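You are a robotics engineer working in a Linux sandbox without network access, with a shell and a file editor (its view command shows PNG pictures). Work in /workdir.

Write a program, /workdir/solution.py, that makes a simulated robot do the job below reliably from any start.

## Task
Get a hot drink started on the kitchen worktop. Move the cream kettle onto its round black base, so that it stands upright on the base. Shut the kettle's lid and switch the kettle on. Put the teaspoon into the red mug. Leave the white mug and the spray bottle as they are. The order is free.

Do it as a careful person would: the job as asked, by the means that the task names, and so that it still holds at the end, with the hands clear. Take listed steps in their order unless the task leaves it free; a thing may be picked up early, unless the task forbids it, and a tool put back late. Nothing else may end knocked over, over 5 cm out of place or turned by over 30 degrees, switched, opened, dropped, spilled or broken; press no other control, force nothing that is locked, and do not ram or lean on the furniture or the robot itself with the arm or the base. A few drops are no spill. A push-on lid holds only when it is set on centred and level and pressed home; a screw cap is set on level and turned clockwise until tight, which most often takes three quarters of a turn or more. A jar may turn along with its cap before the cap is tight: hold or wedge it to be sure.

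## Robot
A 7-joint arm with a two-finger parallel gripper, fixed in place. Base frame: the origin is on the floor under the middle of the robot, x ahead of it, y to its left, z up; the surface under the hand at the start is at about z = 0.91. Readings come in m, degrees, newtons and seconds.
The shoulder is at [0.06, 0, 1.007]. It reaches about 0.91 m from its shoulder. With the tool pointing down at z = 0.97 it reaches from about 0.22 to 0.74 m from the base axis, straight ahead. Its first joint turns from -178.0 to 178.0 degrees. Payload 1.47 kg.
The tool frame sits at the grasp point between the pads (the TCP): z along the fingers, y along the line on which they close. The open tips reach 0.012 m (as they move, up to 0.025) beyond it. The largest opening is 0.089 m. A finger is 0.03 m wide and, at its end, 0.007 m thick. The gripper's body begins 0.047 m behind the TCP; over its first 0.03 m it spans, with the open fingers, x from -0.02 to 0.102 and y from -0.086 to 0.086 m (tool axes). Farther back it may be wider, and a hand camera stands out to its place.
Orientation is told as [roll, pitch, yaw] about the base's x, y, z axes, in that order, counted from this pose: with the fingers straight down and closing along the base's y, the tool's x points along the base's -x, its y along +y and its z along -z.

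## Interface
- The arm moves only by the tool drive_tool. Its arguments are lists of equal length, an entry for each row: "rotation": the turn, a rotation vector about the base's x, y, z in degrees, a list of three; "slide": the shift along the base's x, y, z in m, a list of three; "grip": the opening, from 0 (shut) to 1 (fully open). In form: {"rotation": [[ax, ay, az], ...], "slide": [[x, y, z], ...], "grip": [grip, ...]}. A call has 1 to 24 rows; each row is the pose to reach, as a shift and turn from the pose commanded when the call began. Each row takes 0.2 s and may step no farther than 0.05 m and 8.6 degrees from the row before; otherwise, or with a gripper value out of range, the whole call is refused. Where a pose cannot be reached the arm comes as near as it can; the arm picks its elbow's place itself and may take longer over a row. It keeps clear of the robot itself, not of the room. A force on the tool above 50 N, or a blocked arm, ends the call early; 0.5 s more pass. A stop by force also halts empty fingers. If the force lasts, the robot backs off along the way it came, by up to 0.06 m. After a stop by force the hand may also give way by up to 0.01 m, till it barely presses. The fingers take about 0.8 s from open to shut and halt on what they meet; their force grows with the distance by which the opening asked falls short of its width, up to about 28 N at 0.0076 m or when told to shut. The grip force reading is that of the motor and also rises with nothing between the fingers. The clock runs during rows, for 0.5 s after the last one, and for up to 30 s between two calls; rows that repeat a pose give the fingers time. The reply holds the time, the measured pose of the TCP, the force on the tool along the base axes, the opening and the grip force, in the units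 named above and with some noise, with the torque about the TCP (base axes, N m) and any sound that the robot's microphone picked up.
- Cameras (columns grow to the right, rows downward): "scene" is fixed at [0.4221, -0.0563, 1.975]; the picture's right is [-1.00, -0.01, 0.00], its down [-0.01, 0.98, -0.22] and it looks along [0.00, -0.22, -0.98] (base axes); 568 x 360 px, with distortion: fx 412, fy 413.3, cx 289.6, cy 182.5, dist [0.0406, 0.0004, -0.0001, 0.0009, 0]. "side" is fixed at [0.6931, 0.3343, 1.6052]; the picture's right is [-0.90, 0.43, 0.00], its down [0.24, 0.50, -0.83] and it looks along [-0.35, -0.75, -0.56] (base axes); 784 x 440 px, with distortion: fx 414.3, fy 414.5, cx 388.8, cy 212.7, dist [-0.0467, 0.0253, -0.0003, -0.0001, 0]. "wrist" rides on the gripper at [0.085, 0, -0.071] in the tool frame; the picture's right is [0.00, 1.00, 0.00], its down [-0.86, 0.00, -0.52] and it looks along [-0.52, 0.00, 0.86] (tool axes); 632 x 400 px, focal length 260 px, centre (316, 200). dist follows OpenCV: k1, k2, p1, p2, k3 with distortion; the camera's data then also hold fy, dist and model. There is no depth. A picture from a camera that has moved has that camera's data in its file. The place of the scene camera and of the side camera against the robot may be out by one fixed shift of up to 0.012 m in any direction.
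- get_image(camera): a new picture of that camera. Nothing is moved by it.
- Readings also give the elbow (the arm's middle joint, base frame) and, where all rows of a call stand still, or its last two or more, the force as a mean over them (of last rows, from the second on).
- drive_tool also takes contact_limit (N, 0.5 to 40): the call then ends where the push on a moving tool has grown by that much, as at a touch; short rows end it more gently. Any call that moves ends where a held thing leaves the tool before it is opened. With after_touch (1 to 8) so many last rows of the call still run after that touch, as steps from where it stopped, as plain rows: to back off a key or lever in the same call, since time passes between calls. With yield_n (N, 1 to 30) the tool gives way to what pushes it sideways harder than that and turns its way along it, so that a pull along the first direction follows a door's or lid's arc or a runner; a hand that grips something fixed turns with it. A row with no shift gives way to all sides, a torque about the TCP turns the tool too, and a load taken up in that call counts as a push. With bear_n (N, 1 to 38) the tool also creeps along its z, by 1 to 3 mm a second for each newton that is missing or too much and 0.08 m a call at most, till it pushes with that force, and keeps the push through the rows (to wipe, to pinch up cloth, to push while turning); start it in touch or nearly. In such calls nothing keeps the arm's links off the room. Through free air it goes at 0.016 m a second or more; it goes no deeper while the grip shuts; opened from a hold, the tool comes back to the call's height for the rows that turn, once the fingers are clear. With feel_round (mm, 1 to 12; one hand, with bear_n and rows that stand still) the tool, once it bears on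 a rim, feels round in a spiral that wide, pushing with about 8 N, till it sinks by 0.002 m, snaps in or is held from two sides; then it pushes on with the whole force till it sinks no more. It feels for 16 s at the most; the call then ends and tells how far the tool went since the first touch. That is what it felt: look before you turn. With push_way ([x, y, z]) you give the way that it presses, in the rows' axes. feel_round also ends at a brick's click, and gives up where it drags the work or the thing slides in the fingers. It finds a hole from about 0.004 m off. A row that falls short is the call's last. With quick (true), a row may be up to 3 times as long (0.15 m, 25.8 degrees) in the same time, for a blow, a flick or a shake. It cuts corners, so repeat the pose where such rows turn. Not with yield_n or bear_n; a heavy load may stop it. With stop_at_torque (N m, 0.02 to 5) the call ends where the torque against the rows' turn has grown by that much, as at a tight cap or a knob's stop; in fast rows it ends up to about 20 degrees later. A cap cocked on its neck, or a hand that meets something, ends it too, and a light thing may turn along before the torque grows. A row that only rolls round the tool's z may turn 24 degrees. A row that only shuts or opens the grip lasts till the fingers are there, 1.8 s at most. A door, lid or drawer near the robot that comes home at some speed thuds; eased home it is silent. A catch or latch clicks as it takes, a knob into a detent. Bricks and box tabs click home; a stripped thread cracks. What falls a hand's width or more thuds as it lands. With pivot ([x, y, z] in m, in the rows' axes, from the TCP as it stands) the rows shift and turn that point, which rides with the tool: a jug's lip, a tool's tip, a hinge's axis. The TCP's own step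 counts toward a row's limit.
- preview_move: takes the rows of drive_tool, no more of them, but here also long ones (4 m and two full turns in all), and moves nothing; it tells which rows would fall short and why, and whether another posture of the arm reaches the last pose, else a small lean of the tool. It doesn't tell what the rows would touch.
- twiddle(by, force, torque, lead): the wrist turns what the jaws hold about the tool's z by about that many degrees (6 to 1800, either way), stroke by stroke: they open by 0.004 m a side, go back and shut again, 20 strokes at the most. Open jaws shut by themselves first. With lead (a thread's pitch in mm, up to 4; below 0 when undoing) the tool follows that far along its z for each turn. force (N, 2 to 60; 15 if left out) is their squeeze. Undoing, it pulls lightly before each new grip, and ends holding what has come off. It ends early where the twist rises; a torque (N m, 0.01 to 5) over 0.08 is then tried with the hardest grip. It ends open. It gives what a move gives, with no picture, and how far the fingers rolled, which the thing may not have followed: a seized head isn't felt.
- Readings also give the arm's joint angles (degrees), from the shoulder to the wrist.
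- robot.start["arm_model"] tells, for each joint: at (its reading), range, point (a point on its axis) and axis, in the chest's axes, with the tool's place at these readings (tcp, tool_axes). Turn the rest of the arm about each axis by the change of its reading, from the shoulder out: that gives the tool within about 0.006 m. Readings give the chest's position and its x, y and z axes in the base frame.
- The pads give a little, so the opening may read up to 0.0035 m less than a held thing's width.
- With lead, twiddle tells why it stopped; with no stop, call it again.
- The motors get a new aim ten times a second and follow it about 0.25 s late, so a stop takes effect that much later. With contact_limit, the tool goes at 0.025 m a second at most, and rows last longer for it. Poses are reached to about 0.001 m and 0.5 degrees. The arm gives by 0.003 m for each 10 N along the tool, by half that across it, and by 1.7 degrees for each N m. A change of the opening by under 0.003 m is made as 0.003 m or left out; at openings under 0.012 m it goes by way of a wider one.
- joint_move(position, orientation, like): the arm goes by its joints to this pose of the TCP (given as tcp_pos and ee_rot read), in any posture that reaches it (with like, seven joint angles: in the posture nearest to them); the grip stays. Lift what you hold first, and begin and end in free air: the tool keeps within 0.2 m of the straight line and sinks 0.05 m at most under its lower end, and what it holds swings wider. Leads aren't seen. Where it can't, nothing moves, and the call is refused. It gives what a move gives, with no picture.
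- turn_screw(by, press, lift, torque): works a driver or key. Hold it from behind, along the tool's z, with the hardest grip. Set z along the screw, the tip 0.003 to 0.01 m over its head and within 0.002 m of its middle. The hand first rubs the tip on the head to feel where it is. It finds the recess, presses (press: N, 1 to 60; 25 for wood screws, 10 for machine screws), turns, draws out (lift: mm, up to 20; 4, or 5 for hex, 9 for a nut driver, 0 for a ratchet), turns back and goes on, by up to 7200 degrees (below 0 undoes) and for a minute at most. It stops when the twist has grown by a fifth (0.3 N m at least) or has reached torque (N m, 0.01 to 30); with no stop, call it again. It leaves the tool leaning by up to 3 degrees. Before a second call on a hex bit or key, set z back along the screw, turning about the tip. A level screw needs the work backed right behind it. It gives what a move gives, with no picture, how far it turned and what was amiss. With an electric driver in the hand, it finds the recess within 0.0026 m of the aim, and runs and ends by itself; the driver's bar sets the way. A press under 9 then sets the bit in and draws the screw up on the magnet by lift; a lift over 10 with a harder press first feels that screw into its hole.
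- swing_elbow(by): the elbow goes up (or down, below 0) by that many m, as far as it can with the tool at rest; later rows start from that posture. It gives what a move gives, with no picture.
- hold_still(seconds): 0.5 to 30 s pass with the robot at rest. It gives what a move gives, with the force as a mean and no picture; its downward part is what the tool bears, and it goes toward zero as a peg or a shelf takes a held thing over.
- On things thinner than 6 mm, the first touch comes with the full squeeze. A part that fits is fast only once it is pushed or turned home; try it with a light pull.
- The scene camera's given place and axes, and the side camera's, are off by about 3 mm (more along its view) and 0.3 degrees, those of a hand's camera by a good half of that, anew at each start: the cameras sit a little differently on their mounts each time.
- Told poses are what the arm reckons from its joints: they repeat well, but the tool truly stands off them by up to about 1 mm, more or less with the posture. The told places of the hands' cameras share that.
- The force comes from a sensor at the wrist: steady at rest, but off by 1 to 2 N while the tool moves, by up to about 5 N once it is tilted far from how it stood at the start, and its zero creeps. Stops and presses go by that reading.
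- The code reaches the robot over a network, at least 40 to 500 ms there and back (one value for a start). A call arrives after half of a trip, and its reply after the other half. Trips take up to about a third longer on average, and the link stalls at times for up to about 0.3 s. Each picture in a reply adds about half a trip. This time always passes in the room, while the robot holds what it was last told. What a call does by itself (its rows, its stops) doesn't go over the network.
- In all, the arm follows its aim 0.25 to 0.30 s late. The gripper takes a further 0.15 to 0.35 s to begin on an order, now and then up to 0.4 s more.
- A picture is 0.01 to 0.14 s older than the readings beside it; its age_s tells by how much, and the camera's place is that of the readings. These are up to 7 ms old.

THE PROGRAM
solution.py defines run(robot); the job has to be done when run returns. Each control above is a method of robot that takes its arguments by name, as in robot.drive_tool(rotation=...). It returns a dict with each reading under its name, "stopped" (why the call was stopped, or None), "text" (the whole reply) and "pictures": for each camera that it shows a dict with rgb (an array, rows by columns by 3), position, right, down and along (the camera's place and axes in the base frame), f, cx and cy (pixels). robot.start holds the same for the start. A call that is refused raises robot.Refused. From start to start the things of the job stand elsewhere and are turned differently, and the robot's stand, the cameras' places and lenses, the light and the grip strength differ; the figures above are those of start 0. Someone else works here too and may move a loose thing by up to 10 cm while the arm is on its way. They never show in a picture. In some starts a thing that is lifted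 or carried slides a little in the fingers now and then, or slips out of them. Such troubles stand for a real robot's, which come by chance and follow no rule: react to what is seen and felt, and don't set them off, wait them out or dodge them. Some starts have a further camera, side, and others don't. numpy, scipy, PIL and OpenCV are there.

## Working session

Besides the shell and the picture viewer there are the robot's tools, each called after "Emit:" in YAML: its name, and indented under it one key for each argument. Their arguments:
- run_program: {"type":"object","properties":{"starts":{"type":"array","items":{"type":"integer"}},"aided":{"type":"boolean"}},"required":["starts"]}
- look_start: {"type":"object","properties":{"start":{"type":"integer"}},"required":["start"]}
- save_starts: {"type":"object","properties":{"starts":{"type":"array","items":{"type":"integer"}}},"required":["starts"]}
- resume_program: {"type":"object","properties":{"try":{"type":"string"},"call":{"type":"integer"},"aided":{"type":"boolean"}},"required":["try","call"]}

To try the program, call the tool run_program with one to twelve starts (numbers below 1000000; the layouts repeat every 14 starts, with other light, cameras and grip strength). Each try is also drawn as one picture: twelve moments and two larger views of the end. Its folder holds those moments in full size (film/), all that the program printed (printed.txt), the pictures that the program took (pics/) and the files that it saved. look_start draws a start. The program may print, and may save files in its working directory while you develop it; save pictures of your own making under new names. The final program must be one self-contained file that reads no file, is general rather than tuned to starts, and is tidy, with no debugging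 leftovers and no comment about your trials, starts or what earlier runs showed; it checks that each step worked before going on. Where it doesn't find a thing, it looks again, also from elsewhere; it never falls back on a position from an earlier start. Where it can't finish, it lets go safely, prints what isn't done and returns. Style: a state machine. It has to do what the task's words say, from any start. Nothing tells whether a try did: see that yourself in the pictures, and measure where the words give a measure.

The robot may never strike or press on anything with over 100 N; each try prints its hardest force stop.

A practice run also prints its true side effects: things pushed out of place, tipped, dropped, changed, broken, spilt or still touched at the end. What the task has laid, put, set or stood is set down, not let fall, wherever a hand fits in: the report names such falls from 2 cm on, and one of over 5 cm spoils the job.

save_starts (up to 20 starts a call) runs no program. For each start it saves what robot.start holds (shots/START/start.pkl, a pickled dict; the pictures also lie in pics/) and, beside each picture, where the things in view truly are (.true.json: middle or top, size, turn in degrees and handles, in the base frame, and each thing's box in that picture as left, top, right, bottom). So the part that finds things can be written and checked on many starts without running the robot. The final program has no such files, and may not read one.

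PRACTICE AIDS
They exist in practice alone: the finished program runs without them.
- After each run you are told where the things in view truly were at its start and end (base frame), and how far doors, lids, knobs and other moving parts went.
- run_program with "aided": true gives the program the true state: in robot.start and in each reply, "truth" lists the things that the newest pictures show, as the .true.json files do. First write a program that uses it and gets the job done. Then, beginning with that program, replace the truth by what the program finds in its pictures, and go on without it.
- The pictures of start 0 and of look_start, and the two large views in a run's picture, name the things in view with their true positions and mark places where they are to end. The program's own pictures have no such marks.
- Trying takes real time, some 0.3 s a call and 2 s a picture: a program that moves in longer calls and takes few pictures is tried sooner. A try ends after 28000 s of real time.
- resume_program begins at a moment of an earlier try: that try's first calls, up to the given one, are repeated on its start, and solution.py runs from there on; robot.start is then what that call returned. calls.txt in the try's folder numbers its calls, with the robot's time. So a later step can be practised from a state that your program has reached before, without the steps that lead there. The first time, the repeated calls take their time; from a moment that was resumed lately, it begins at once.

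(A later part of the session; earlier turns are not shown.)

```bash
cd /workdir && cat p2_moves.py
```

```text
# ---------------------------------------------------------------- the kitchen and the moves in it

class Kitchen:
    """What is believed about the room and the things in it."""

    def __init__(self):
        self.room = None
        self.places = {}
        self.lid, self.switch = LID_OPEN, 0.0
        self.spoon_in_mug = False

    def place(self, name):
        if name not in self.places:
            raise Trouble(f"the {name} is not in sight")
        return self.places[name]

    def missing(self):
        names = ["kettle", "base", "red mug", "white mug", "bottle"] + ["spoon"] * (not self.spoon_in_mug)
        return [name for name in names if name not in self.places]

    def with_kettle(self, frame):
        other = copy.copy(self)
        other.places = {**self.places, "kettle": frame}
        return other

    def obstacles(self, without=(), **changes):
        places = {**self.places, **changes}
        lid = places.pop("lid", self.lid)
        things = Obstacles(self.room)
        for name, frame in places.items():
            if name in without:
                continue
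            if name == "kettle":
                things.add_kettle(frame, lid)
            elif name == "base":
                things.add_tube(name, frame, BASE_RADIUS, 0, BASE_RIM)
            elif name == "spoon":
                things.add_balls(name, frame, SPOON_BALLS)
            elif name == "bottle":
                things.add_tube(name, frame, 0.05, 0, 0.19)
                things.add_tube(name, frame, 0.065, 0.19, 0.275)
            else:
                things.add_tube(name, frame, MUG_RADIUS + 0.001, 0, MUG_HEIGHT, inner=MUG_RADIUS - 0.005)
                things.add_balls(name, frame, beads(0.009, *MUG_HANDLE[1:4], gap=0.03))
        return things


def shifted(frame, shift):
    return pose(shift) @ frame


def backed(frame, distance):
    return frame @ pose(-distance * Z)


def leaning(tilts, sides, rolls):
    """Tool axes that lean from straight down, with the hand to the given sides."""
    for tilt, side, roll in itertools.product(tilts, sides, rolls):
        z = -heading(side) * sind(tilt) - Z * cosd(tilt)
        yield tilt, pointing(z, -heading(side) * cosd(tilt) + Z * sind(tilt)) @ turned(Z, roll)[:3, :3]


BAR_OPENING, ARM_OPENING, BAR_WIDTH, LIFT = 0.05, 0.046, 0.027, 0.038


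def kettle_picks(kitchen):
    """Take the handle's bar from the side, with one finger through the loop, and lift.

    The weight is borne best where the bar crosses the pads steeply and the top of the handle lies on that finger.
    """
    kettle, options = kitchen.place("kettle"), []
    for side, pitch, roll in itertools.product((-90, 90), (48, 42, 35, 25), (0, 180)):
        _, axes = next(leaning([90 - pitch], [side], [roll]))
        grip = pose((BAR_X, 0, ARM_Z - 0.0278 / cosd(pitch)), axes)
        hold = kettle @ grip
        below = shifted(hold, -0.008 * Z)
        options.append(Option([backed(below, 0.085), backed(below, 0.055), below, hold, shifted(hold, LIFT * Z)],
                              (48 - pitch) / 10 + roll / 360, balls_at(np.linalg.inv(grip), KETTLE_BALLS), grip))
    things, laden = kitchen.obstacles(), carrying_kettle(kitchen)
    in_loop = Leg(laden.obstacles, BAR_OPENING)
    return options, [Leg(things, BAR_OPENING), Leg(things, BAR_OPENING, near=("kettle", "handle", "lid")), in_loop, in_loop, laden]


def carrying_kettle(kitchen):
    return Leg(kitchen.obstacles(["kettle"]), BAR_WIDTH, laden=True, rests=("top", "base"))


def out_of_loop(tool):
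    below = shifted(tool, -0.006 * Z)
    return [below, backed(below, 0.075)]


def kettle_carries(kitchen, tool, grip, goal):
    """Carry the lifted kettle over the goal, turning it on the way, set it down and draw back."""
    kettle, options = tool @ np.linalg.inv(grip), []
    way = goal[:3, 3] - kettle[:3, 3]
    for turn, (bow, early) in itertools.product(range(-165, 166, 15), ((0, 1 / 3), (0.07, 1 / 3), (0.07, 0.05))):
        poses = [tool]
        for part, turned_part in ((1 / 3, early), (2 / 3, 1 / 3 + early), (1, 1)):
            place = kettle[:3, 3] + way * part - (part < 1) * bow * kitchen.room[:3, 0]
            poses.append(standing(*place[:2], yaw_of(kettle) + turn * turned_part, kettle[2, 3]) @ grip)
        end = standing(*goal[:2, 3], yaw_of(kettle) + turn, goal[2, 3])
        poses += [end @ grip, out_of_loop(end @ grip)[1]]
        options.append(Option(poses, abs(turn) / 120 + 4 * abs(bow) + abs(early - 1 / 3),
                              balls_at(np.linalg.inv(grip), KETTLE_BALLS), end))
    laden = carrying_kettle(kitchen)
    return options, [laden] * 5 + [Leg(laden.obstacles, BAR_OPENING)]


def kettle_turns(kitchen, turn, pull):
    """Pinch the top of the handle, turn the kettle where it stands and pull it from the wall."""
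    kettle, options = kitchen.place("kettle"), []
    for (tilt, axes), way in itertools.product(leaning((10, 30, 45, 60), range(-120, 121, 20), [0]), (-1, 1)):
        grip = pose(np.array([0.098, 0, ARM_Z]) - 0.012 * axes[:, 2], pointing(axes[:, 2], way * X))
        holds = [shifted(kettle @ turned(Z, turn * part), -pull * part * kitchen.room[:3, 0]) @ grip
                 for part in np.linspace(0, 1, 7)]
        options.append(Option([backed(holds[0], 0.07)] + holds + [backed(holds[-1], 0.06)], tilt / 90 + abs(axes[0, 2]),
                              balls_at(np.linalg.inv(grip), KETTLE_BALLS), grip))
    things = kitchen.obstacles()
    sliding = Leg(kitchen.obstacles(["kettle"]), BAR_WIDTH, laden=True, rests=("top",))
    return options, [Leg(things, ARM_OPENING), Leg(things, ARM_OPENING, near=("kettle", "handle", "lid"))] \
        + [sliding] * 6 + [Leg(sliding.obstacles, ARM_OPENING)]


def lid_nudges(kitchen):
    """Push the open lid from behind with the shut fingers till it tips over."""
    kettle, options = kitchen.place("kettle"), []
    for tilt, axes in leaning((20, 45, 70), range(-90, 91, 30), range(0, 360, 90)):
        tip = pose(-0.012 * axes[:, 2], axes)
        poses = [kettle @ shifted(tip, point) for point in ((0.125, 0, 0.325), (0.112, 0, 0.3), (0.025, 0, 0.293))]
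        options.append(Option(poses + [backed(shifted(poses[-1], 0.01 * Z), 0.03)], abs(axes[0, 1]) / 4))
    before, after = kitchen.obstacles(), kitchen.obstacles(lid=0.0)
    return options, [Leg(before, 0), Leg(before, 0, near=("lid",)), Leg(after, 0), Leg(after, 0)]


def pressing(kitchen, point, depth, tilts, sides, touch):
    """Press straight down on a point of the kettle with the shut fingers."""
    kettle, options = kitchen.place("kettle"), []
    for tilt, axes in leaning(tilts, sides, range(0, 360, 90)):
        contact = kettle @ pose(point - lowest_tip(axes), axes)
        above = shifted(contact, 0.012 * Z)
        options.append(Option([backed(above, 0.05), above, shifted(contact, -depth * Z)], abs(tilt - tilts[0]) / 30))
    things = kitchen.obstacles()
    close = Leg(things, 0, touch=(touch,), near=("kettle", "base", "top"))
    return options, [Leg(things, 0), close, close]


def lid_presses(kitchen):
    return pressing(kitchen, at(lid_frame(0), KNOB), 0.001, (20, 35, 50, 62), range(0, 360, 30), "lid")


def switch_presses(kitchen):
    sides = SWITCH_SIDE + np.arange(-90, 91, 22.5)
    return pressing(kitchen, at(switch_frame(0), PADDLE), 0.012, (30, 15, 45, 60), sides, "switch")


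SPOON_OPENING, SPOON_NARROW = 0.03, 0.016


def spoon_picks(kitchen):
    """Pinch the spoon's handle with the finger tips on the worktop, and lift."""
    spoon, options = kitchen.place("spoon"), []
    for (tilt, axes), skew, bank in itertools.product(leaning((15, 5, 27, -6), [180], (0, 180)), (0, -13, 13), (0, -9, 9, -17, 17)):
        axes = turned(X, bank)[:3, :3] @ axes
        # Fingers that lean sideways need more height, which the handle has nearer the bowl.
        pinch = pose((-0.016 + 0.0006 * abs(bank)) * X)
        hand = pose(np.r_[-tip_reach(0) * axes[:2, 2], -lowest_tip(axes)[2]], axes)
        hold = shifted(spoon @ pinch @ turned(Z, skew) @ hand, SPOON_OPENING / 2 * abs(sind(bank)) * Z)
        options.append(Option([shifted(hold, 0.07 * Z), shifted(hold, 0.018 * Z), hold, shifted(hold, 0.05 * Z)],
                              abs(tilt - 15) / 20 + abs(skew) / 10 + abs(bank) / 7,
                              balls_at(np.linalg.inv(pinch @ hand), SPOON_BALLS), pinch @ hand))
    things = kitchen.obstacles(["spoon"])
    low = Leg(things, SPOON_OPENING, touch=("top",))
    return options, [Leg(things, SPOON_OPENING), low, low, Leg(things, 0.004, touch=("top",), laden=True, rests=("top",))]


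def spoon_drops(kitchen, grip):
    """Lower the spoon into the red mug, bowl first, till it all but stands on the floor."""
    mug, options = kitchen.place("red mug"), []
    for side, lean in itertools.product(range(0, 360, 15), (22, 12, 2)):
        axes = (turned(Z, side) @ turned(Y, 90 - lean))[:3, :3]
        aside = 0.035 * sind(lean) * heading(side)
        spoon = pose(mug[:3, 3] + aside + (MUG_FLOOR + 0.003) * Z, axes) @ pose(-SPOON_TIP)
        hold = spoon @ grip
        options.append(Option([shifted(hold, 0.115 * Z - aside / 2), hold, backed(hold, 0.05)], abs(lean - 22) / 20,
                              balls_at(np.linalg.inv(grip), SPOON_BALLS), spoon))
    things = kitchen.obstacles(["spoon"])
    return options, [Leg(things, 0.004, laden=True), Leg(things, 0.004, near=("red mug",), laden=True, rests=("top", "red mug")),
                     Leg(things, SPOON_NARROW, near=("red mug",))]


WRIST_CAMERA = pose((0.085, 0, -0.071), pointing(np.array([-0.517, 0, 0.856]), Y))


def in_sight(cameras, points, things, skip):
    """Which points the wrist camera sees from each of these poses, past the open fingers."""
    rays = points - cameras[:, None, :3, 3]
    local = rays @ cameras[:, :3, :3]
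    x, y = np.moveaxis(local[..., :2] / np.maximum(local[..., 2:], 1e-3), -1, 0)
    framed = (np.abs(x) < 1.1) & (y > -0.7) & (y < np.where(np.abs(x) < 0.3, 0.55, 0.12))
    along = points[:, None] - unit(rays)[:, :, None] * np.array([0.04, 0.08, 0.12, 0.17, 0.23])[:, None]
    along = np.concatenate([along, 0 * along[..., :1]], -1)
    return framed & (things.gap(along.reshape(-1, 5, 4), skip + FLAT).reshape(framed.shape) > 0)


def viewpoints(kitchen, planner, points, distances, elevations, skip=(), unlike=()):
    """Poses from which the wrist camera sees many of the points, from a side not used yet."""
    count, random, things = 3000, planner.random, kitchen.obstacles()
    up, sides = random.uniform(*elevations, (count, 1)), heading(random.uniform(0, 360, count))
    away = sides * cosd(up) + Z * sind(up)
    right = unit(np.cross(away, random.normal(size=(count, 3))))
    cameras = np.tile(np.eye(4), (count, 1, 1))
    cameras[:, :3] = np.stack([right, np.cross(right, away), -away, points.mean(0) + away * random.uniform(*distances, (count, 1))], 2)
    cameras = cameras @ turned(X, -13)
    tools = cameras @ np.linalg.inv(WRIST_CAMERA)
    wrists = np.linalg.norm(tools[:, :3, 3] - 0.25 * tools[:, :3, 2] - planner.arm.shoulder, axis=1)
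    near = np.flatnonzero((wrists > 0.25) & (wrists < 0.66))[:600]
    cameras, tools = cameras[near], tools[near]
    seen = in_sight(cameras, points, things, skip)
    costs = 5 * (1 - seen.mean(1))
    for place in unlike:
        costs += 2 * np.maximum(0, 1 - np.linalg.norm(cameras[:, :3, 3] - place, axis=1) / 0.2)
    return [Option([tools[k]], costs[k]) for k in np.argsort(costs)[:300]], [Leg(things, FULL_OPENING)]
```

```bash
cd /workdir && cat p4_job.py
```

```text
# ---------------------------------------------------------------- driving the robot

class Body:
    """The robot with its latest readings."""

    def __init__(self, robot):
        self.robot = robot
        self.arm = Arm(robot.start)
        self.planner = Planner(self.arm)
        self.opening = FULL_OPENING
        self.clicks, self.slipped = 0, False
        self.read(robot.start)
        self.aim = self.tool

    def read(self, reply):
        axes = Rotation.from_euler("xyz", reply["ee_rot"], degrees=True).as_matrix() * (-1, 1, -1)
        self.tool, self.joints = pose(reply["tcp_pos"], axes), np.array(reply["joint angles"])
        self.width, self.force = reply["gripper_width"], np.array(reply["ft_force"])
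        self.clicks += "click" in reply["text"]
        self.slipped |= "left the tool" in str(reply["stopped"])
        return reply["stopped"]

    def rows(self, poses, **settings):
        """Drive through these poses, a row each. Tells why the rows were stopped, if they were."""
        poses = np.array(poses)
        stopped = self.read(self.robot.drive_tool(
            rotation=np.degrees(turn_between(self.aim, poses)).tolist(), slide=(poses[:, :3, 3] - self.aim[:3, 3]).tolist(),
            grip=[self.opening / FULL_OPENING] * len(poses), **settings))
        if not stopped:
            self.aim = poses[-1]
        elif "line" in stopped:
            path = [self.aim, *poses]
            line = np.concatenate([[between(a, b, part) for part in np.linspace(0, 1, 11)] for a, b in zip(path, path[1:])])
            self.aim = line[np.argmin(np.linalg.norm(line[:, :3, 3] - self.tool[:3, 3], axis=1))]
        else:
            self.aim = self.tool
        if steps_needed(self.tool, self.aim, 0.02, 8) > 1:
            self.aim = self.tool
            raise Trouble("the arm fell short")
        return stopped

    def grip(self, opening):
        if opening != self.opening:
            self.opening, self.slipped = opening, False
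            self.rows([self.aim] * 3)

    def weigh(self):
        self.read(self.robot.hold_still(seconds=0.5))
        return -self.force[2]

    def glide(self, poses, step=0.03, **settings):
        """Go through the poses on straight lines, starting and ending gently."""
        path = [self.aim]
        for goal in poses:
            begin = path[-1]
            count = steps_needed(begin, goal, step / 20, min(7, 300 * step) / 20)
            path += [between(begin, goal, k / count) for k in range(1, count + 1)]
        for stretch in np.array_split(np.arange(1, len(path)), int(np.ceil(len(path) / 300))):
            part = np.linspace(0, 1, int(np.ceil(len(stretch) / 13)) + 1)[1:]
            eased = np.round((len(stretch) - 1) * part ** 2 * (3 - 2 * part)).astype(int)
            stopped = self.rows([path[k] for k in stretch[eased]], **settings)
            if stopped:
                raise Trouble(f"a move was {stopped}")

    def touch(self, depth, force, step=0.001):
        """Go down slowly till the push reaches the force. Tells whether it did."""
        count = min(24, int(np.ceil(depth / step)))
        stopped = self.rows([shifted(self.aim, -depth * k / count * Z) for k in range(1, count + 1)], contact_limit=force)
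        return bool(stopped)

    def follow(self, route):
        """Go through the postures by the joints, in stretches so short that the arm keeps to the plan."""
        for goal in route:
            count = int(np.ceil(np.abs(goal - self.joints).max() / 18))
            for posture in np.linspace(self.joints, goal, count + 1)[1:]:
                tool = self.arm.forward(posture[None])[1][0]
                angles = Rotation.from_matrix(tool[:3, :3] * (-1, 1, -1)).as_euler("xyz", degrees=True)
                try:
                    stopped = self.read(self.robot.joint_move(position=tool[:3, 3].tolist(), orientation=angles.tolist(),
                                                              like=posture.tolist()))
                    self.aim = self.tool if stopped else tool
                except self.robot.Refused:
                    stopped = self.glide([tool])
                if stopped:
                    raise Trouble(f"a move was stopped: {stopped}")
                planned, reached = self.arm.balls(np.array([posture, self.joints]))[0]
                if np.linalg.norm(planned - reached, axis=1).max() > 0.06:
                    raise Trouble("the arm took another posture")


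# ---------------------------------------------------------------- the job

class Job:
    """The state machine. Each state is a method that returns the next state, or None at the end."""

    TRIES, TROUBLES = 5, 14

    def __init__(self, robot):
        self.body, self.kitchen = Body(robot), Kitchen()
        self.planner = self.body.planner
        self.eyes = Eyes(self.body, self.kitchen)
        self.lid_latched = self.switched_on = False
        self.tries = dict.fromkeys(self.goals(), 0)
        self.held = self.grip = self.taken = self.taken_width = self.way_back = None
        self.troubles = 0

    def run(self):
        state = self.find_room
        while state:
            print(state.__name__.replace("_", " "))
            try:
                state = state()
            except (Trouble, self.body.robot.Refused) as trouble:
                print(f"  trouble: {trouble}")
                self.troubles += 1
                state = self.recover if self.troubles < self.TROUBLES + 4 else self.finish

    # ------------------------------------------------------------ what is to be done

    def goals(self):
        places = self.kitchen.places
        kettle, base = places.get("kettle"), places.get("base")
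        seated = kettle is not None and base is not None and apart(kettle, base) < 0.007
        return {"shut the lid": self.lid_latched and self.kitchen.lid < 10,
                "stand the kettle on its base": seated,
                "put the teaspoon into the red mug": self.kitchen.spoon_in_mug,
                "switch the kettle on": self.switched_on and seated}

    def decide(self):
        steps = (self.tip_lid if self.kitchen.lid > 20 else self.press_lid, self.lift_kettle, self.take_spoon, self.press_switch)
        done = self.goals()
        waiting = [(self.tries[goal], k, goal) for k, goal in enumerate(done) if not done[goal] and self.tries[goal] < self.TRIES]
        ready = [entry for entry in waiting if entry[1] < 3]
        if not ready and all(list(done.values())[:2]):
            ready = waiting
        if not ready:
            return self.finish
        _, k, goal = min(ready)
        self.tries[goal] += 1
        return steps[k]

    # ------------------------------------------------------------ shared parts of the states

    def travel(self, plans, leg, load=None, accept=None):
        """Go to the beginning of the best plan to which there is a free way."""
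        verdicts, searches = {}, 0
        for plan in plans:
            key = plan.poses.tobytes()
            if accept and not verdicts.get(key, True):
                continue
            verdicts[key] = verdicts.get(key) or not accept or accept(plan)
            if verdicts[key]:
                route = self.planner.route(self.body.joints, plan.first, leg, load)
                if route:
                    self.body.follow(route)
                    return plan
                searches += 1
            if searches > 10 or len(verdicts) > 40:
                break
        raise Trouble("no free way for the arm")

    def reach(self, moves, focus, accept=None):
        """Go to where a move begins, look again, and plan the move anew from there."""
        body = self.body
        for _ in range(4):
            options, legs = moves()
            if not self.held:
                body.grip(legs[0].opening)
            load = options[0].load if legs[0].laden else None
            self.travel(self.planner.plans(options, legs, body.joints), legs[0], load, accept)
            self.eyes.look(focus)
            options, legs = moves()
            near = [option._replace(poses=[body.tool] + option.poses) for option in options
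                    if steps_needed(body.tool, option.poses[0], 0.04, 14) == 1]
            for plan in self.planner.plans(near, legs[:1] + legs, body.joints, body.joints)[:4]:
                if not accept or accept(plan):
                    self.way_back = [body.tool]
                    return plan
        raise Trouble(f"the {focus} keeps being elsewhere")

    def view(self, points, distances, elevations, skip=(), unlike=()):
        """Bring the wrist camera to where it sees the points."""
        self.body.grip(FULL_OPENING)
        options, legs = viewpoints(self.kitchen, self.planner, points, distances, elevations, skip, unlike)
        self.travel(self.planner.plans(options, legs, self.body.joints), legs[0])

    def draw_back(self, poses):
        self.body.glide(poses, 0.02)
        self.way_back = None

    def release(self):
        body = self.body
        body.grip(BAR_OPENING if self.held == "kettle" else SPOON_NARROW)
        self.way_back = out_of_loop(body.aim) if self.held == "kettle" else [backed(body.aim, 0.05)]
        self.held = None
        self.draw_back(self.way_back)

    def press(self, plan, travel, forces):
        """Press ever harder, from just above, till it clicks."""
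        body, clicks = self.body, self.body.clicks
        near = shifted(plan.poses[2], -0.007 * Z)
        body.glide(plan.poses[1:3], 0.02, contact_limit=10)
        for force in forces:
            body.glide([near], 0.005, contact_limit=10)
            body.touch(0.008 + travel + force / 2500, force)
            body.glide([plan.poses[2]], 0.005)
            if body.clicks > clicks:
                break
        self.draw_back([plan.poses[1]])
        return body.clicks > clicks

    # ------------------------------------------------------------ the states

    def find_room(self):
        self.eyes.find_room()
        return self.survey

    def survey(self):
        """Look over the worktop, from ever new places while a thing is missing."""
        kitchen, stands = self.kitchen, []
        for count, middle in enumerate((0.22, 0.58) * 4):
            spots = [(x, middle + y, z) for x in (0.03, 0.2, 0.37, 0.54) for y in (-0.2, 0, 0.2) for z in (0.01, 0.03 + 0.3 * x)]
            self.view(at(kitchen.room, spots), (0.46, 0.6), (50, 85), tuple(kitchen.places) + ("handle", "lid"), stands)
            stands.append((self.body.tool @ WRIST_CAMERA)[:3, 3])
            self.eyes.look(None)
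            if count and not kitchen.missing():
                break
        return self.decide

    def tip_lid(self):
        plan = self.reach(lambda: lid_nudges(self.kitchen), "kettle")
        self.body.glide(plan.poses[1:3], 0.02, contact_limit=6)
        self.body.glide(plan.poses[3:4], 0.006, contact_limit=6)
        self.draw_back(plan.poses[4:])
        self.eyes.look("kettle")
        if self.kitchen.lid > 20:
            raise Trouble("the lid stayed open")
        return self.press_lid

    def press_lid(self):
        plan = self.reach(lambda: lid_presses(self.kitchen), "kettle")
        self.lid_latched = self.press(plan, 0.004, (12, 24, 36))
        if not self.lid_latched:
            raise Trouble("the lid did not click")
        return self.decide

    def carries(self, kitchen, tool, joints, grip):
        """The best way to carry the kettle onto its base after which its switch can be reached."""
        seat = shifted(kitchen.places["base"], BASE_FLOOR * Z)
        options, legs = kettle_carries(kitchen, tool, grip, seat)
        for plan in self.planner.plans(options, legs, joints, joints)[:25]:
            presses = self.planner.plans(*switch_presses(kitchen.with_kettle(plan.note)), plan.last)
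            if len(presses) > 25:
                return plan
        return None

    def best_picks(self, kitchen):
        """The picks of the kettle that lead on to its base."""
        picks, found = self.planner.plans(*kettle_picks(kitchen), self.body.joints), []
        for pick in picks[:60:2]:
            carry = self.carries(kitchen, pick.poses[-1], pick.last, pick.note)
            if carry:
                return True
        return False

    def lift_kettle(self):
        body, kitchen = self.body, self.kitchen
        if not self.best_picks(kitchen):
            return self.turn_kettle
        plan = self.reach(lambda: kettle_picks(kitchen), "kettle", lambda p: self.carries(kitchen, p.poses[-1], p.last, p.note))
        body.glide(plan.poses[1:4], 0.02, contact_limit=6)
        empty = body.weigh()
        self.way_back = [plan.poses[3], plan.poses[1]]
        body.glide([plan.poses[4]], 0.008)
        body.grip(0)
        if not 0.018 < body.width < 0.036:
            body.grip(BAR_OPENING)
            raise Trouble("the fingers missed the handle")
        self.held, self.grip, self.taken, self.taken_width = "kettle", plan.note, plan, body.width
        body.glide([plan.poses[5]], 0.008)
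        if body.weigh() - empty < 0.4 * KETTLE_WEIGHT:
            raise Trouble("the kettle did not come up")
        return self.carry_kettle

    def carry_kettle(self):
        body, kitchen = self.body, self.kitchen
        for _ in range(6):
            self.grip = self.eyes.look_past_kettle(self.grip)
            # A kettle that sags pushes the fingers apart. Its foot has to clear the base's rim all the same.
            kettle = body.aim @ np.linalg.inv(self.grip)
            rise = TOP + LIFT + np.clip(4 * (body.width - self.taken_width - 0.001), 0, 0.035) - kettle[2, 3]
            if rise > 0.003:
                body.glide([shifted(body.aim, rise * Z)], 0.008)
            if apart(kettle, kitchen.place("base")) < 0.012:
                return self.set_kettle_down
            plan = self.carries(kitchen, body.aim, body.joints, self.grip)
            if not plan:
                break
            body.glide(plan.poses[1:3 if apart(kettle, kitchen.place("base")) > 0.2 else 4], 0.016)
        raise Trouble("no way to carry the kettle to its base")

    def set_kettle_down(self):
        body, kitchen = self.body, self.kitchen
        kettle = body.aim @ np.linalg.inv(self.grip)
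        seat = standing(*kitchen.places["base"][:2, 3], yaw_of(kettle), TOP + BASE_FLOOR)
        body.glide([shifted(seat, (kettle[2, 3] - seat[2, 3] - 0.008) * Z) @ self.grip], 0.008)
        if not body.touch(body.aim[2, 3] - (seat @ self.grip)[2, 3] + 0.011, 10):
            raise Trouble("the kettle met no base")
        kitchen.places["kettle"] = seat
        self.release()
        return self.inspect_kettle

    def inspect_kettle(self):
        kettle = self.kitchen.places["kettle"]
        self.view(at(kettle, [(0, 0, 0.2), (0.125, 0, 0.1)] + list(0.09 * heading(np.arange(0, 360, 60)))), (0.32, 0.42), (30, 55),
                  ("kettle", "handle", "lid"))
        self.eyes.look("kettle")
        return self.decide

    def turn_kettle(self):
        body, kitchen = self.body, self.kitchen
        for turn, pull in itertools.product((45, -45, 70, -70, 100, -100), (0,)):
            after = kitchen.with_kettle(shifted(kitchen.places["kettle"] @ turned(Z, turn), -pull * kitchen.room[:3, 0]))
            if self.planner.plans(*kettle_turns(kitchen, turn, pull), body.joints) and self.best_picks(after):
                break
        else:
            raise Trouble("the kettle's handle is out of reach")
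        plan = self.reach(lambda: kettle_turns(kitchen, turn, pull), "kettle")
        body.glide(plan.poses[1:3], 0.02, contact_limit=6)
        body.grip(0)
        if not 0.016 < body.width < 0.036:
            raise Trouble("the fingers missed the handle")
        body.glide(plan.poses[3:9], 0.01)
        body.grip(ARM_OPENING)
        kitchen.places["kettle"] = after.places["kettle"]
        self.draw_back(plan.poses[9:])
        return self.inspect_kettle

    def take_spoon(self):
        body, kitchen, verdicts = self.body, self.kitchen, {}

        def leads_on(plan):
            key = plan.note.tobytes()
            if key not in verdicts:
                verdicts[key] = len(self.planner.plans(*spoon_drops(kitchen, plan.note), plan.last)) > 5
            return verdicts[key]
        plan = self.reach(lambda: spoon_picks(kitchen), "spoon", leads_on)
        body.glide(plan.poses[1:3], 0.02, contact_limit=6)
        body.glide([shifted(plan.poses[3], 0.005 * Z)], 0.005, contact_limit=4)
        body.touch(0.01, 3, 0.0007)
        body.grip(SPOON_NARROW)
        if abs(body.aim[2, 1]) > 0.08:
            body.touch(0.004, 2, 0.0007)
        body.grip(0)
        if body.width < 0.005:
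            body.grip(SPOON_NARROW)
            raise Trouble("the fingers missed the spoon")
        self.held, self.grip, self.taken = "spoon", plan.note, plan
        body.glide([plan.poses[4]], 0.01)
        return self.put_spoon

    def put_spoon(self):
        body, kitchen = self.body, self.kitchen
        plan = self.reach(lambda: spoon_drops(kitchen, self.grip), "red mug")
        mug = kitchen.places["red mug"]
        body.glide(plan.poses[1:3], 0.01, contact_limit=5)
        self.eyes.look("red mug")
        if apart(mug, kitchen.place("red mug")) > 0.02:
            self.draw_back(self.way_back)
            return self.put_spoon
        kitchen.spoon_in_mug = True
        del kitchen.places["spoon"]
        self.release()
        return self.inspect_mug

    def inspect_mug(self):
        mug = self.kitchen.places["red mug"]
        self.view(at(mug, [(0, 0, 0.13)] + list(0.04 * heading(np.arange(0, 360, 60)) + MUG_HEIGHT * Z)), (0.2, 0.28), (62, 88), ("red mug",))
        self.eyes.look("red mug")
        return self.decide

    def press_switch(self):
        plan = self.reach(lambda: switch_presses(self.kitchen), "kettle")
        self.switched_on = self.press(plan, 0.011, (10, 18, 28))
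        if not self.switched_on:
            raise Trouble("the switch did not click")
        return self.inspect_kettle

    def recover(self):
        """After a trouble: get rid of what is held, draw the hand out and look at everything anew."""
        body = self.body
        if self.held and (body.slipped or body.width < 0.001):
            print(f"  the {self.held} slipped out")
            self.kitchen.places.pop(self.held, None)
            self.held, self.way_back = None, [backed(body.aim, 0.07)]
            if body.width > 0.015:
                body.grip(BAR_OPENING)
        way, self.way_back = self.way_back, None
        if way and self.held != "kettle":
            body.glide(way, 0.02, contact_limit=20)
        if self.held:
            return self.put_back if self.taken else self.let_go
        if self.kitchen.room is None:
            return self.finish
        return self.survey if self.troubles < self.TROUBLES else self.finish

    def put_back(self):
        """Bring what is held to where it was taken from."""
        body, kitchen = self.body, self.kitchen
        taken, self.taken = self.taken, None
        if self.held == "kettle":
            home = taken.poses[4] @ np.linalg.inv(taken.note)
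            options, legs = kettle_carries(kitchen, body.aim, self.grip, home)
            for plan in self.planner.plans(options, legs, body.joints, body.joints)[:1]:
                body.glide(plan.poses[1:4], 0.02)
        else:
            leg = Leg(kitchen.obstacles(["spoon"]), 0.004, laden=True)
            body.follow(self.planner.route(body.joints, taken.last, leg, balls_at(np.linalg.inv(self.grip), SPOON_BALLS)) or [])
        return self.let_go

    def let_go(self):
        """Lower what is held till it rests on something, and only then open the fingers."""
        for _ in range(8):
            if self.body.touch(0.048, 9 if self.held == "kettle" else 3, 0.002):
                break
        self.release()
        return self.recover

    def finish(self):
        for goal, done in self.goals().items():
            if not done:
                print(f"not done: {goal}")


def run(robot):
    Job(robot).run()
```

```bash
cd /workdir && cat p3a_shapes.py p3b_view.py
```

```text
# ---------------------------------------------------------------- how the things look

# A shape is a list of convex pieces: (colour, points). Where two colours meet, the first one named here tells the edge.
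DARK, RED, TEAL, CREAM, GREY, PALE, WHITE, NOTHING = range(8)


def ring(radius, z=0.0, count=28):
    return radius * heading(np.arange(count) * 360 / count) + z * Z


def drum(colour, *levels):
    """A piece for each stretch between the levels (z, radius)."""
    return [(colour, np.vstack([ring(r0, z0), ring(r1, z1)])) for (z0, r0), (z1, r1) in zip(levels, levels[1:])]


def block(colour, low, high, count=2):
    return [(colour, np.array(list(itertools.product(*np.linspace(low, high, count).T))))]


def bent_rod(colour, path, wide, thick):
    """A rod along a path in the plane y = 0; wide and thick are its half widths across and in that plane."""
    path = np.array(path, float)
    normals, circle = np.cross(unit(np.gradient(path, axis=0)), Y), ring(1.02, count=12)
    rings = [point + circle[:, :1] * w * Y + circle[:, 1:2] * t * normal
             for point, normal, w, t in zip(path, normals, np.broadcast_to(wide, len(path)), np.broadcast_to(thick, len(path)))]
    return [(colour, np.vstack(pair)) for pair in zip(rings, rings[1:])]


def placed(frame, shape):
    return [(colour, at(frame, points)) for colour, points in shape]


def mug_shape(wall, handle, mouth):
    return drum(wall, (0.001, 0.035), (0.012, 0.0375), (0.089, 0.038), (MUG_HEIGHT, mouth + 0.001)) + [(GREY, ring(mouth, MUG_HEIGHT + 0.0005))] \
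        + bent_rod(handle, MUG_HANDLE, 0.0057, 0.005)


def cut_flat(shape):
    return [(colour, np.maximum(points, (-0.0415, -1, -1))) for colour, points in shape]


KETTLE_BODY = drum(DARK, (0.002, 0.076), (0.015, 0.078)) + drum(CREAM, (0.015, 0.078), (0.03, 0.078), (0.11, 0.0693), (0.193, 0.06)) \
    + [(DARK, ring(0.057, 0.195))] + bent_rod(DARK, HANDLE, 0.0106, 0.0106)
KETTLE_LID = placed(pose((-0.0616, 0, 0)), cut_flat(drum(DARK, (-0.005, 0.055), (0.001, 0.059), (0.007, 0.038)))) \
    + placed(pose(KNOB), drum(DARK, (-0.0065, 0.011), (-0.0005, 0.011)))
KETTLE_SWITCH = block(DARK, (0.005, -0.0045, -0.004), (0.028, 0.0045, 0.0015)) + block(DARK, (0.026, -0.011, -0.0035), (0.052, 0.011, 0.0025))
BOTTLE_OVAL = ring(1) * (0.051, 0.028, 0)
BOTTLE = [(NOTHING, np.vstack([BOTTLE_OVAL, BOTTLE_OVAL + 0.1 * Z])), (NOTHING, np.vstack([BOTTLE_OVAL + 0.105 * Z, ring(0.013, 0.18)])),
          (TEAL, np.vstack([BOTTLE_OVAL[16:27] + z * Z for z in (0.01, 0.095)]))] \
    + drum(NOTHING, (0.18, 0.013), (0.207, 0.012)) + drum(TEAL, (0.207, 0.016), (0.225, 0.016), (0.24, 0.011)) \
    + block(NOTHING, (-0.042, -0.012, 0.242), (0.034, 0.012, 0.268)) + block(TEAL, (-0.058, -0.008, 0.249), (-0.042, 0.008, 0.265)) \
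    + bent_rod(TEAL, ((-0.037, 0, 0.24), (-0.044, 0, 0.215), (-0.042, 0, 0.2)), 0.006, 0.0035)
SPOON_HANDLE = bent_rod(GREY, ((-0.069, 0, 0.0013), (-0.035, 0, 0.0035), (0, 0, 0.01)), (0.0036, 0.0034, 0.0027), 0.001)
SHAPES = {
    "room": block(PALE, (0, 0, -0.03), (0.615, SINK[0][1], 0), 8) + block(PALE, (0, SINK[0][1], -0.03), (SINK[0][0], SINK[1][1], 0), 8),
    "base": drum(DARK, (0.001, BASE_RADIUS), (0.0205, BASE_RADIUS)),
    "red mug": mug_shape(RED, RED, 0.0372),
    "white mug": mug_shape(NOTHING, WHITE, 0.0355),
    "bottle": BOTTLE,
    "spoon": SPOON_HANDLE + bent_rod(GREY, ((0, 0, 0.01), (0.028, 0, 0.012)), 0.0028, 0.001)
    + [(GREY, ring(1) * (0.0215, 0.0134, 0) + (0.048, 0, 0.009))],
}
CUPBOARDS = block(DARK, (0.295, 0, 0.55), (0.62, 2, 0.55), 10)
MICROWAVE = block(DARK, *FURNITURE["microwave"], 4)


def kettle_shape(lid, switch):
    return KETTLE_BODY + placed(lid_frame(lid), KETTLE_LID) + placed(switch_frame(switch), KETTLE_SWITCH)


def robot_shape(arm, joints, width):
    """The fingers, the mast and a piece for each of the robot's balls."""
    tip, half, fingers = tip_reach(width), width / 2, []
    for side in (-1, 1):
        pad = block(DARK, (-0.016, side * half, tip - 0.04), (0.016, side * (half + 0.011), tip + 0.001))
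        link = [(x, side * y, z) for x in (-0.016, 0.016) for y, z in ((half, tip - 0.04), (half + 0.014, tip - 0.025), knuckle(width) + 0.006, (0.01, -0.05))]
        fingers += pad + [(DARK, np.array(link))]
    ball = np.vstack([ring(cosd(up), sind(up), 8) for up in (-50, 0, 50)] + [Z, -Z])
    balls = np.concatenate(arm.balls(joints[None], hand_balls(width)[1]), 1)[0]
    return placed(arm.forward(joints[None])[1][0], fingers) + placed(pose((*ROBOT_POSTS[1][:2], 0)), drum(DARK, (0.9, 0.03), (1.45, 0.03))) \
        + [(DARK, centre + 1.1 * radius * ball) for centre, radius in zip(balls[:, :3], balls[:, 3])]


# ---------------------------------------------------------------- pictures

# Points on a shape's edges, with the way out of the edge's first colour and the size of a pixel there.
Probes = namedtuple("Probes", "points normals colours pixel whole")


class View:
    """A picture with its camera, and with a map for each colour."""

    def __init__(self, name, picture, tints):
        self.name = name
        self.told = self.frame = pose(picture["position"], np.transpose([picture["right"], picture["down"], picture["along"]]))
        self.lens = np.array([[picture["f"], 0, picture["cx"] - 0.5], [0, picture.get("fy", picture["f"]), picture["cy"] - 0.5], [0, 0, 1]])
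        image = np.dstack([picture["rgb"], np.ones(picture["rgb"].shape[:2])]).astype(np.float32)
        if picture.get("dist") is not None:
            image = cv2.undistort(image, self.lens, np.array(picture["dist"], float))
        self.image, self.blank = cv2.GaussianBlur(image[..., :3], (0, 0), 0.6), image[..., 3] < 0.99
        self.blank[[0, -1]] = self.blank[:, [0, -1]] = True
        self.size = np.array(image.shape[1::-1])
        self.plain = self.colour_maps(tints)
        self.backdrop = self.hidden = self.maps = None

    def colour_maps(self, tints):
        """The bright parts of a kitchen are mostly white. They give the exposure and, over all pictures, the camera's tint."""
        pixels = self.image[::4, ::4].reshape(-1, 3)
        bright = pixels[np.argsort(pixels.max(1))[int(0.7 * len(pixels)):int(0.95 * len(pixels))]]
        tints.append(np.median(bright / bright.mean(1, keepdims=True), 0))
        r, g, b = np.moveaxis(self.image / np.float32(np.median(tints, 0) * bright.mean()), -1, 0)
        value = (r + g + b) / 3
        light = np.log(value + 0.08)
        dark = np.clip((0.55 - value) / 0.33, 0, 1)
        red = np.clip(((r - np.maximum(g, b)) / (value + 0.08) - 0.2) / 0.4, 0, 1)
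        teal = np.clip(((np.minimum(g, b) - r) / (value + 0.15) - 0.1) / 0.25, 0, 1)
        cream = np.clip(((np.minimum(r, g) - b) / (value + 0.1) - 0.02) / 0.09, 0, 1)
        ridges = cv2.morphologyEx(light, cv2.MORPH_TOPHAT, cv2.getStructuringElement(cv2.MORPH_ELLIPSE, (11, 11)))
        return np.stack([dark * (1 - red), red, teal, cream, -light / 0.25, light / 0.35, np.minimum(ridges / 0.1, 1)])

    def rays(self, points):
        return (points - self.frame[:3, 3]) @ self.frame[:3, :3] @ self.lens.T

    def project(self, points):
        rays = self.rays(points)
        return rays[..., :2] / np.maximum(rays[..., 2:], 0.005), rays[..., 2]

    def paint(self, shape, canvas):
        """Paint each piece's colour and turn, the far ones first. Gives the corners of each as it is seen."""
        points = np.vstack([piece for _, piece in shape])
        pixels, depths = self.project(points)
        pixels = np.clip(pixels, -30000, 30000).astype(np.float32)
        starts = np.cumsum([0] + [len(piece) for _, piece in shape])
        distances = np.linalg.norm(np.add.reduceat(points, starts[:-1]) / np.diff(starts)[:, None] - self.frame[:3, 3], axis=1)
        corners = []
        for k in np.argsort(-distances):
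            ahead = starts[k] + np.flatnonzero(depths[starts[k]:starts[k + 1]] > 0.02)
            if len(ahead) > 2:
                hull = ahead[cv2.convexHull(pixels[ahead], returnPoints=False)[:, 0]]
                cv2.fillConvexPoly(canvas, np.round(pixels[hull] * 8).astype(np.int32), int(shape[k][0] + 8 * len(corners)), shift=3)
                corners.append(points[hull])
        return corners

    def painted(self, shape):
        canvas = np.full(self.size[::-1], -1, np.int16)
        if shape:
            self.paint(shape, canvas)
        return canvas

    def distance(self, shape):
        return np.linalg.norm(np.vstack([piece for _, piece in shape]).mean(0) - self.frame[:3, 3])

    def surround(self, before, behind):
        """Set what hides the thing that is sought, and what shows behind it."""
        self.backdrop = self.painted(behind) % 8 - 8
        self.hidden = cv2.dilate(np.uint8((self.painted(before) >= 0) | self.blank), np.ones((5, 5), np.uint8)) > 0
        self.maps = self.plain + np.where(self.hidden, np.float32(np.nan), np.float32(0))

    def pick(self, image, points):
        x, y = np.clip(np.round(self.project(points)[0]), 0, self.size - 1).astype(int).T
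        return image[y, x]

    def outline(self, shape, most):
        """Probes along the edges of the shape that this picture should show."""
        canvas = self.backdrop.copy()
        corners = self.paint(shape, canvas)
        if not corners:
            return None
        turn = np.repeat(np.arange(len(corners)), [len(hull) for hull in corners])
        begins, ends = np.vstack(corners), np.vstack([np.roll(hull, -1, 0) for hull in corners])
        sights = begins - self.frame[:3, 3]
        normals = np.cross(ends - begins, sights)
        lengths = np.linalg.norm(normals, axis=1) / np.linalg.norm(sights, axis=1)
        along = np.r_[0, np.cumsum(lengths)]
        marks = (np.arange(4 * most) + 0.5) * along[-1] / (4 * most)
        side = np.searchsorted(along, marks) - 1
        points = begins[side] + (ends - begins)[side] * ((marks - along[side]) / lengths[side])[:, None]
        normals, turn = unit(normals[side]), turn[side]
        pixel = self.project(points)[1] / self.lens[0, 0]
        inner, outer = (self.pick(canvas, points + way * pixel[:, None] * normals) for way in (-0.7, 1.8))
        edge = (inner // 8 == turn) & (outer // 8 < turn) & (inner % 8 != outer % 8)
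        beyond = self.pick(self.hidden, points)
        whole = (edge | (beyond & (inner // 8 != turn) & (np.arange(len(turn)) % 2 == 0))).sum()
        seen = np.flatnonzero(edge & ~beyond)
        if len(seen) < 4:
            return None
        every = int(np.ceil(len(seen) / most))
        seen = seen[::every]
        inner, outer = inner[seen] % 8, outer[seen] % 8
        return Probes(points[seen], normals[seen] * np.where(inner < outer, 1, -1)[:, None], np.minimum(inner, outer), pixel[seen], whole / every)

    def contrasts(self, probes, shifts, reach):
        """How much of its colour each probe has on the inner side and not on the outer, when it is shifted.

        The shifts are given for each probe or for all. Where a side is hidden, the result is not a number.
        """
        shifts = (shifts @ self.frame[:3, :3] @ self.lens.T).astype(np.float32)
        sides = []
        for way in (-1, 1):
            rays = self.rays(probes.points + way * reach[:, None] * probes.normals).astype(np.float32)
            x, y, depth = (rays[:, None, k] + shifts[..., k] for k in range(3))
            depth = np.maximum(depth, 0.005)
            y = np.clip(y / depth, 0, int(self.size[1]) - 1) + np.float32(probes.colours * self.size[1])[:, None]
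            sides.append(cv2.remap(self.maps.reshape(-1, self.size[0]), x / depth, y, cv2.INTER_LINEAR, borderMode=cv2.BORDER_REPLICATE))
        return np.maximum(sides[0] - sides[1], 0)

    def edges(self, probes, width):
        """Seek each probe's edge along its normal. Gives how far off it is, and how clear."""
        places = np.arange(-6, 7)
        step = width / 6
        steps = np.nan_to_num(self.contrasts(probes, places[:, None] * (step[:, None] * probes.normals)[:, None],
                                             np.maximum(step, 1.3 * probes.pixel)))
        peak = np.argmax(np.tanh(steps)[:, 1:-1] * (1 - 0.008 * places[1:-1] ** 2), 1) + 1
        before, best, after = np.take_along_axis(steps, peak[:, None] + (-1, 0, 1), 1).T
        offset = places[peak] + np.clip((after - before) / (2 * np.maximum(2 * best - before - after, 1e-3)), -1, 1)
        return offset * step, np.clip(2 * best - 0.2, 0, 1)
```

```bash
cd /workdir && cat p3c_fit.py p3d_eyes.py
```

```text
# ---------------------------------------------------------------- fitting shapes to pictures

# rough: how far the shape may be out; worth: as how many measurements its outline counts; bar: the agreement with a
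# picture that speaks neither for nor against it; step and turns: how finely it is sought.
Traits = namedtuple("Traits", "rough worth bar step turns")
TRAITS = {
    "room": Traits(0.0015, 3, 0.45, 0.02, 90),
    "base": Traits(0.0006, 10, 0.5, 0.008, 1),
    "red mug": Traits(0.0006, 10, 0.3, 0.007, 18),
    "kettle": Traits(0.0008, 20, 0.42, 0.008, 24),
    "bottle": Traits(0.0015, 4, 0.25, 0.009, 12),
    "white mug": Traits(0.0008, 5, 0.5, 0.006, 18),
    "spoon": Traits(0.0005, 10, 0.6, 0.004, 36),
}
THINGS = list(TRAITS)[1:]

# sight: how many whole outlines the views show between them; support: how much they speak for the fit.
Fit = namedtuple("Fit", "belief sight support findings")


def spread(level, up, tilt, yaw):
    """The covariance of a frame's small errors: shifts along its own axes, and turns about them."""
    return np.diag(np.r_[level, level, up, np.radians([tilt, tilt, yaw])] ** 2)


def motion_rates(frame, probes):
    """How fast each probe moves along its normal with each small error of the frame that it rides on."""
    normals = probes.normals @ frame[:3, :3]
    return np.c_[normals, np.cross((probes.points - frame[:3, 3]) @ frame[:3, :3], normals)]


class Belief:
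    """A frame for each thing, a correction for each camera, and one covariance for the errors of them all."""

    def __init__(self, names):
        self.parts = {name: slice(6 * k, 6 * k + 6) for k, name in enumerate(names)}
        self.frames, self.doubt = {}, np.zeros((6 * len(names),) * 2)

    def with_frame(self, name, frame, doubt):
        other, part = copy.deepcopy(self), self.parts[name]
        other.frames[name] = frame
        other.doubt[part] = other.doubt[:, part] = 0
        other.doubt[part, part] = doubt
        return other

    def loosen(self, name, doubt):
        self.doubt[self.parts[name], self.parts[name]] += doubt

    def corrected(self, errors, doubt):
        other = copy.copy(self)
        other.doubt = doubt
        other.frames = {name: frame @ pose(errors[self.parts[name]][:3], cv2.Rodrigues(errors[self.parts[name]][3:])[0])
                        for name, frame in self.frames.items()}
        return other

    def aim(self, views):
        for view in views:
            view.frame = view.told @ self.frames[view.name]

    def fit(self, name, shape, views):
        """Pull one thing, and the cameras with it, onto the edges in the views."""
        errors, now = np.zeros(len(self.doubt)), self
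        for narrowing in (2.5, 1.8, 1.1, 0.6, 0.2, 0, 0):
            now.aim(views)
            sure, pull, sight, support, findings = np.zeros_like(self.doubt), np.zeros_like(errors), 0.0, 0.0, {}
            for view in views:
                probes = view.outline(placed(now.frames[name], shape), 150)
                if probes is None:
                    continue
                rates = np.zeros((len(probes.points), len(errors)))
                rates[:, self.parts[name]] = motion_rates(now.frames[name], probes)
                rates[:, self.parts[view.name]] = -motion_rates(view.frame, probes)
                noise = 0.8 * probes.pixel + TRAITS[name].rough
                width = narrowing * np.sqrt(((rates @ self.doubt) * rates).sum(1)) + 3.2 * noise
                offsets, clear = view.edges(probes, width)
                agrees = clear / (1 + (offsets / (0.5 * width)) ** 2) ** 2
                # Neighbouring probes err together, so a whole outline counts as only so many measurements.
                weights = agrees / noise ** 2 * TRAITS[name].worth / probes.whole
                sure += rates.T @ (weights[:, None] * rates)
                pull += rates.T @ (weights * (offsets + rates @ errors))
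                findings[view.name] = (len(offsets) / probes.whole, agrees.mean())
                sight += len(offsets) / probes.whole
                support += (agrees - TRAITS[name].bar).sum() / probes.whole
            doubt = np.linalg.solve(np.eye(len(errors)) + self.doubt @ sure, self.doubt)
            errors = doubt @ pull
            now = self.corrected(errors, (doubt + doubt.T) / 2)
        return Fit(now, sight, support, findings)


def search(shape, starts, radius, step, views, keep):
    """Shift the shape about each of the start frames. Gives the best few of the frames where it meets its edges."""
    line = np.arange(-radius, radius + step / 2, step)
    shifts = np.stack(np.meshgrid(line, line, [0]), -1).reshape(-1, 3)
    shifts = shifts[np.linalg.norm(shifts, axis=1) < radius + step / 2]
    peaks = []
    for start in starts:
        score = np.zeros(len(shifts))
        for view in views:
            probes = view.outline(placed(start, shape), 60)
            if probes is not None:
                steps = view.contrasts(probes, shifts, np.maximum(0.7 * step, 1.5 * probes.pixel))
                score += np.nansum(np.minimum(steps, 0.8) - 0.2, 0) / probes.whole
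        peaks.append((score.max(), shifted(start, shifts[score.argmax()])))
    best = []
    for score, frame in sorted(peaks, key=lambda peak: -peak[0]):
        if score > 0 and all(steps_needed(frame, other, 3 * step, 40) > 1 for other in best):
            best.append(frame)
        if len(best) == keep:
            break
    return best


# ---------------------------------------------------------------- looking

class Eyes:
    """Keeps the kitchen up to date from the pictures of all cameras."""

    REACH, ENOUGH = 0.11, 0.08

    def __init__(self, body, kitchen):
        self.body, self.kitchen = body, kitchen
        self.tints = {camera: [] for camera in body.robot.start["pictures"]}
        self.belief = Belief([*TRAITS, *self.tints])
        for camera in self.tints:
            doubt = spread(0.0015, 0.0025, 0.17, 0.17) if camera == "wrist" else spread(0.006, 0.007, 0.3, 0.3)
            self.belief = self.belief.with_frame(camera, np.eye(4), doubt)
        self.views, self.confirmed = [], set()

    def shape(self, name):
        if name == "kettle":
            return kettle_shape(self.kitchen.lid, self.kitchen.switch)
        return SPOON_HANDLE if name == "spoon" and self.kitchen.spoon_in_mug else SHAPES[name]

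    def expect(self, name, frame, doubt):
        self.belief = self.belief.with_frame(name, frame, doubt)
        self.publish()

    def forget(self, name):
        self.belief.frames.pop(name, None)
        self.publish()

    def publish(self):
        frames = self.belief.frames
        self.kitchen.room = frames.get("room")
        self.kitchen.places = {name: frames[name] for name in THINGS if name in frames}

    def take_pictures(self):
        body = self.body
        self.views = [View(camera, body.robot.get_image(camera=camera)["pictures"][camera], tints) for camera, tints in self.tints.items()]
        self.belief.aim(self.views)
        robot = robot_shape(body.arm, body.joints, body.width)
        for view in self.views:
            view.blank |= view.painted(robot) >= 0
            self.belief.loosen(view.name, spread(0.0002, 0.0002, 0.01, 0.01))

    def attend(self, name, frame=None):
        """Set the views up for one thing: what is nearer than the frame hides it, what is farther shows behind it."""
        frames = self.belief.frames
        around = "red mug" if name == "spoon" and self.kitchen.spoon_in_mug else None
        others = [placed(frames[other], self.shape(other)) for other in THINGS if other in frames and other not in (name, around)]
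        cupboards = placed(frames["room"], CUPBOARDS) if "room" in frames else []
        others += [placed(frames["room"], MICROWAVE)] if cupboards else []
        self.belief.aim(self.views)
        for view in self.views:
            far = np.inf if frame is None or name == "room" else view.distance(placed(frame, self.shape(name)))
            view.surround(sum((shape for shape in others if view.distance(shape) < far), cupboards),
                          sum((shape for shape in others if view.distance(shape) >= far), []))

    def weigh(self, name, belief):
        self.attend(name, belief.frames[name])
        return belief.fit(name, self.shape(name), self.views)

    def seek(self, name, starts, radius, keep, doubt=None):
        """The best fits of a thing about the start frames."""
        traits = TRAITS[name]
        doubt = spread(0.7 * traits.step, 0.0003, 0.05, min(10, 140 / traits.turns)) if doubt is None else doubt
        self.attend(name)
        return [self.weigh(name, self.belief.with_frame(name, frame, doubt))
                for frame in search(self.shape(name), starts, radius, traits.step, self.views, keep)]

    def rivals(self, name, near):
        """Where else the thing may be: near a frame, or else anywhere on the worktop."""
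        frames, turns = self.belief.frames, np.arange(0, 360, 360 / TRAITS[name].turns)
        if name == "spoon" and self.kitchen.spoon_in_mug:
            leans = [turned(Z, side) @ pose((-0.035, 0, MUG_HEIGHT)) @ turned(Y, slope) @ pose((0.025, 0, -0.005))
                     for side in turns for slope in (58, 68)]
            starts = [frames["red mug"] @ lean for lean in leans] if "red mug" in frames else []
            return self.seek(name, starts, 0.004, 3, spread(0.003, 0.003, 6, 6))
        if near is None:
            spots = at(frames["room"], list(itertools.product(np.arange(0.07, 0.6, 0.15), np.arange(0.07, 0.9, 0.15), [0])))
        else:
            spots = [near[:3, 3]]
        return self.seek(name, [standing(*spot[:2], turn) for spot in spots for turn in turns], self.REACH, 5 if near is None else 3)

    def follow(self, name):
        """Keep a thing where it was, unless the pictures speak clearly for another place or against this one."""
        best, fits = None, []
        if name in self.belief.frames:
            self.belief.loosen(name, spread(0.001, 0, 0, 0.7))
            best = self.weigh(name, self.belief)
            if name == "kettle":
                best = self.check_lid(best)
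            fits = self.rivals(name, best.belief.frames[name])
            if best.support < -self.ENOUGH - 0.3 * TRAITS[name].bar * best.sight:
                best = None
        if best is None and not any(fit.support > self.ENOUGH for fit in fits):
            fits += self.rivals(name, None)
        needed = self.ENOUGH + (0 if best is None else max(best.support + 0.02 * best.sight, 0.07))
        for fit in fits:
            if fit.support > needed:
                best, needed = fit, fit.support
        if best is None:
            self.belief.frames.pop(name, None)
        elif best.support > -0.1 * best.sight:
            self.belief = best.belief
            if best.support > self.ENOUGH / 2:
                self.confirmed.add(name)
        return best

    def check_lid(self, fit):
        """Try the kettle with its lid the other way."""
        kitchen, lid = self.kitchen, self.kitchen.lid
        kitchen.lid = LID_SHUT + LID_OPEN - lid
        other = self.weigh("kettle", self.belief)
        if other.support > max(fit.support, 0) + self.ENOUGH:
            return other
        kitchen.lid = lid
        return fit

    def find_room(self):
        self.take_pictures()
        starts = [turned(Z, yaw) @ pose((0.33, along, TOP)) for yaw in range(0, 360, 4) for along in np.arange(-0.9, 0.4, 0.25)]
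        best = max(self.seek("room", starts, 0.19, 4), key=lambda fit: fit.support, default=None)
        if best is None or best.support < self.ENOUGH:
            return False
        self.belief = best.belief
        self.take_stock()
        return True

    def take_stock(self, held=None):
        self.confirmed = set()
        for name in THINGS:
            if name != held:
                self.follow(name)
        self.belief.loosen("room", spread(0.001, 0, 0, 0.1))
        self.belief = self.weigh("room", self.belief).belief
        self.publish()

    def look(self, held=None):
        self.take_pictures()
        self.take_stock(held)

    def look_past_kettle(self, grip):
        """Look while the kettle is held. Gives the grip with which it hangs, as if it hung level."""
        kettle = self.body.tool @ np.linalg.inv(grip)
        about_grip = np.eye(6)
        about_grip[:3, 3:] = np.cross(np.eye(3), grip[:3, 3])
        self.expect("kettle", kettle, about_grip @ spread(0.0015, 0.002, 2.5, 3) @ about_grip.T)
        self.take_pictures()
        fit = self.weigh("kettle", self.belief)
        if fit.support > 0:
            self.belief = fit.belief
            seen = fit.belief.frames["kettle"]
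            kettle = standing(*at(seen, 0.07 * Z)[:2], yaw_of(seen), kettle[2, 3])
        self.take_stock("kettle")
        return np.linalg.inv(kettle) @ self.body.tool
```

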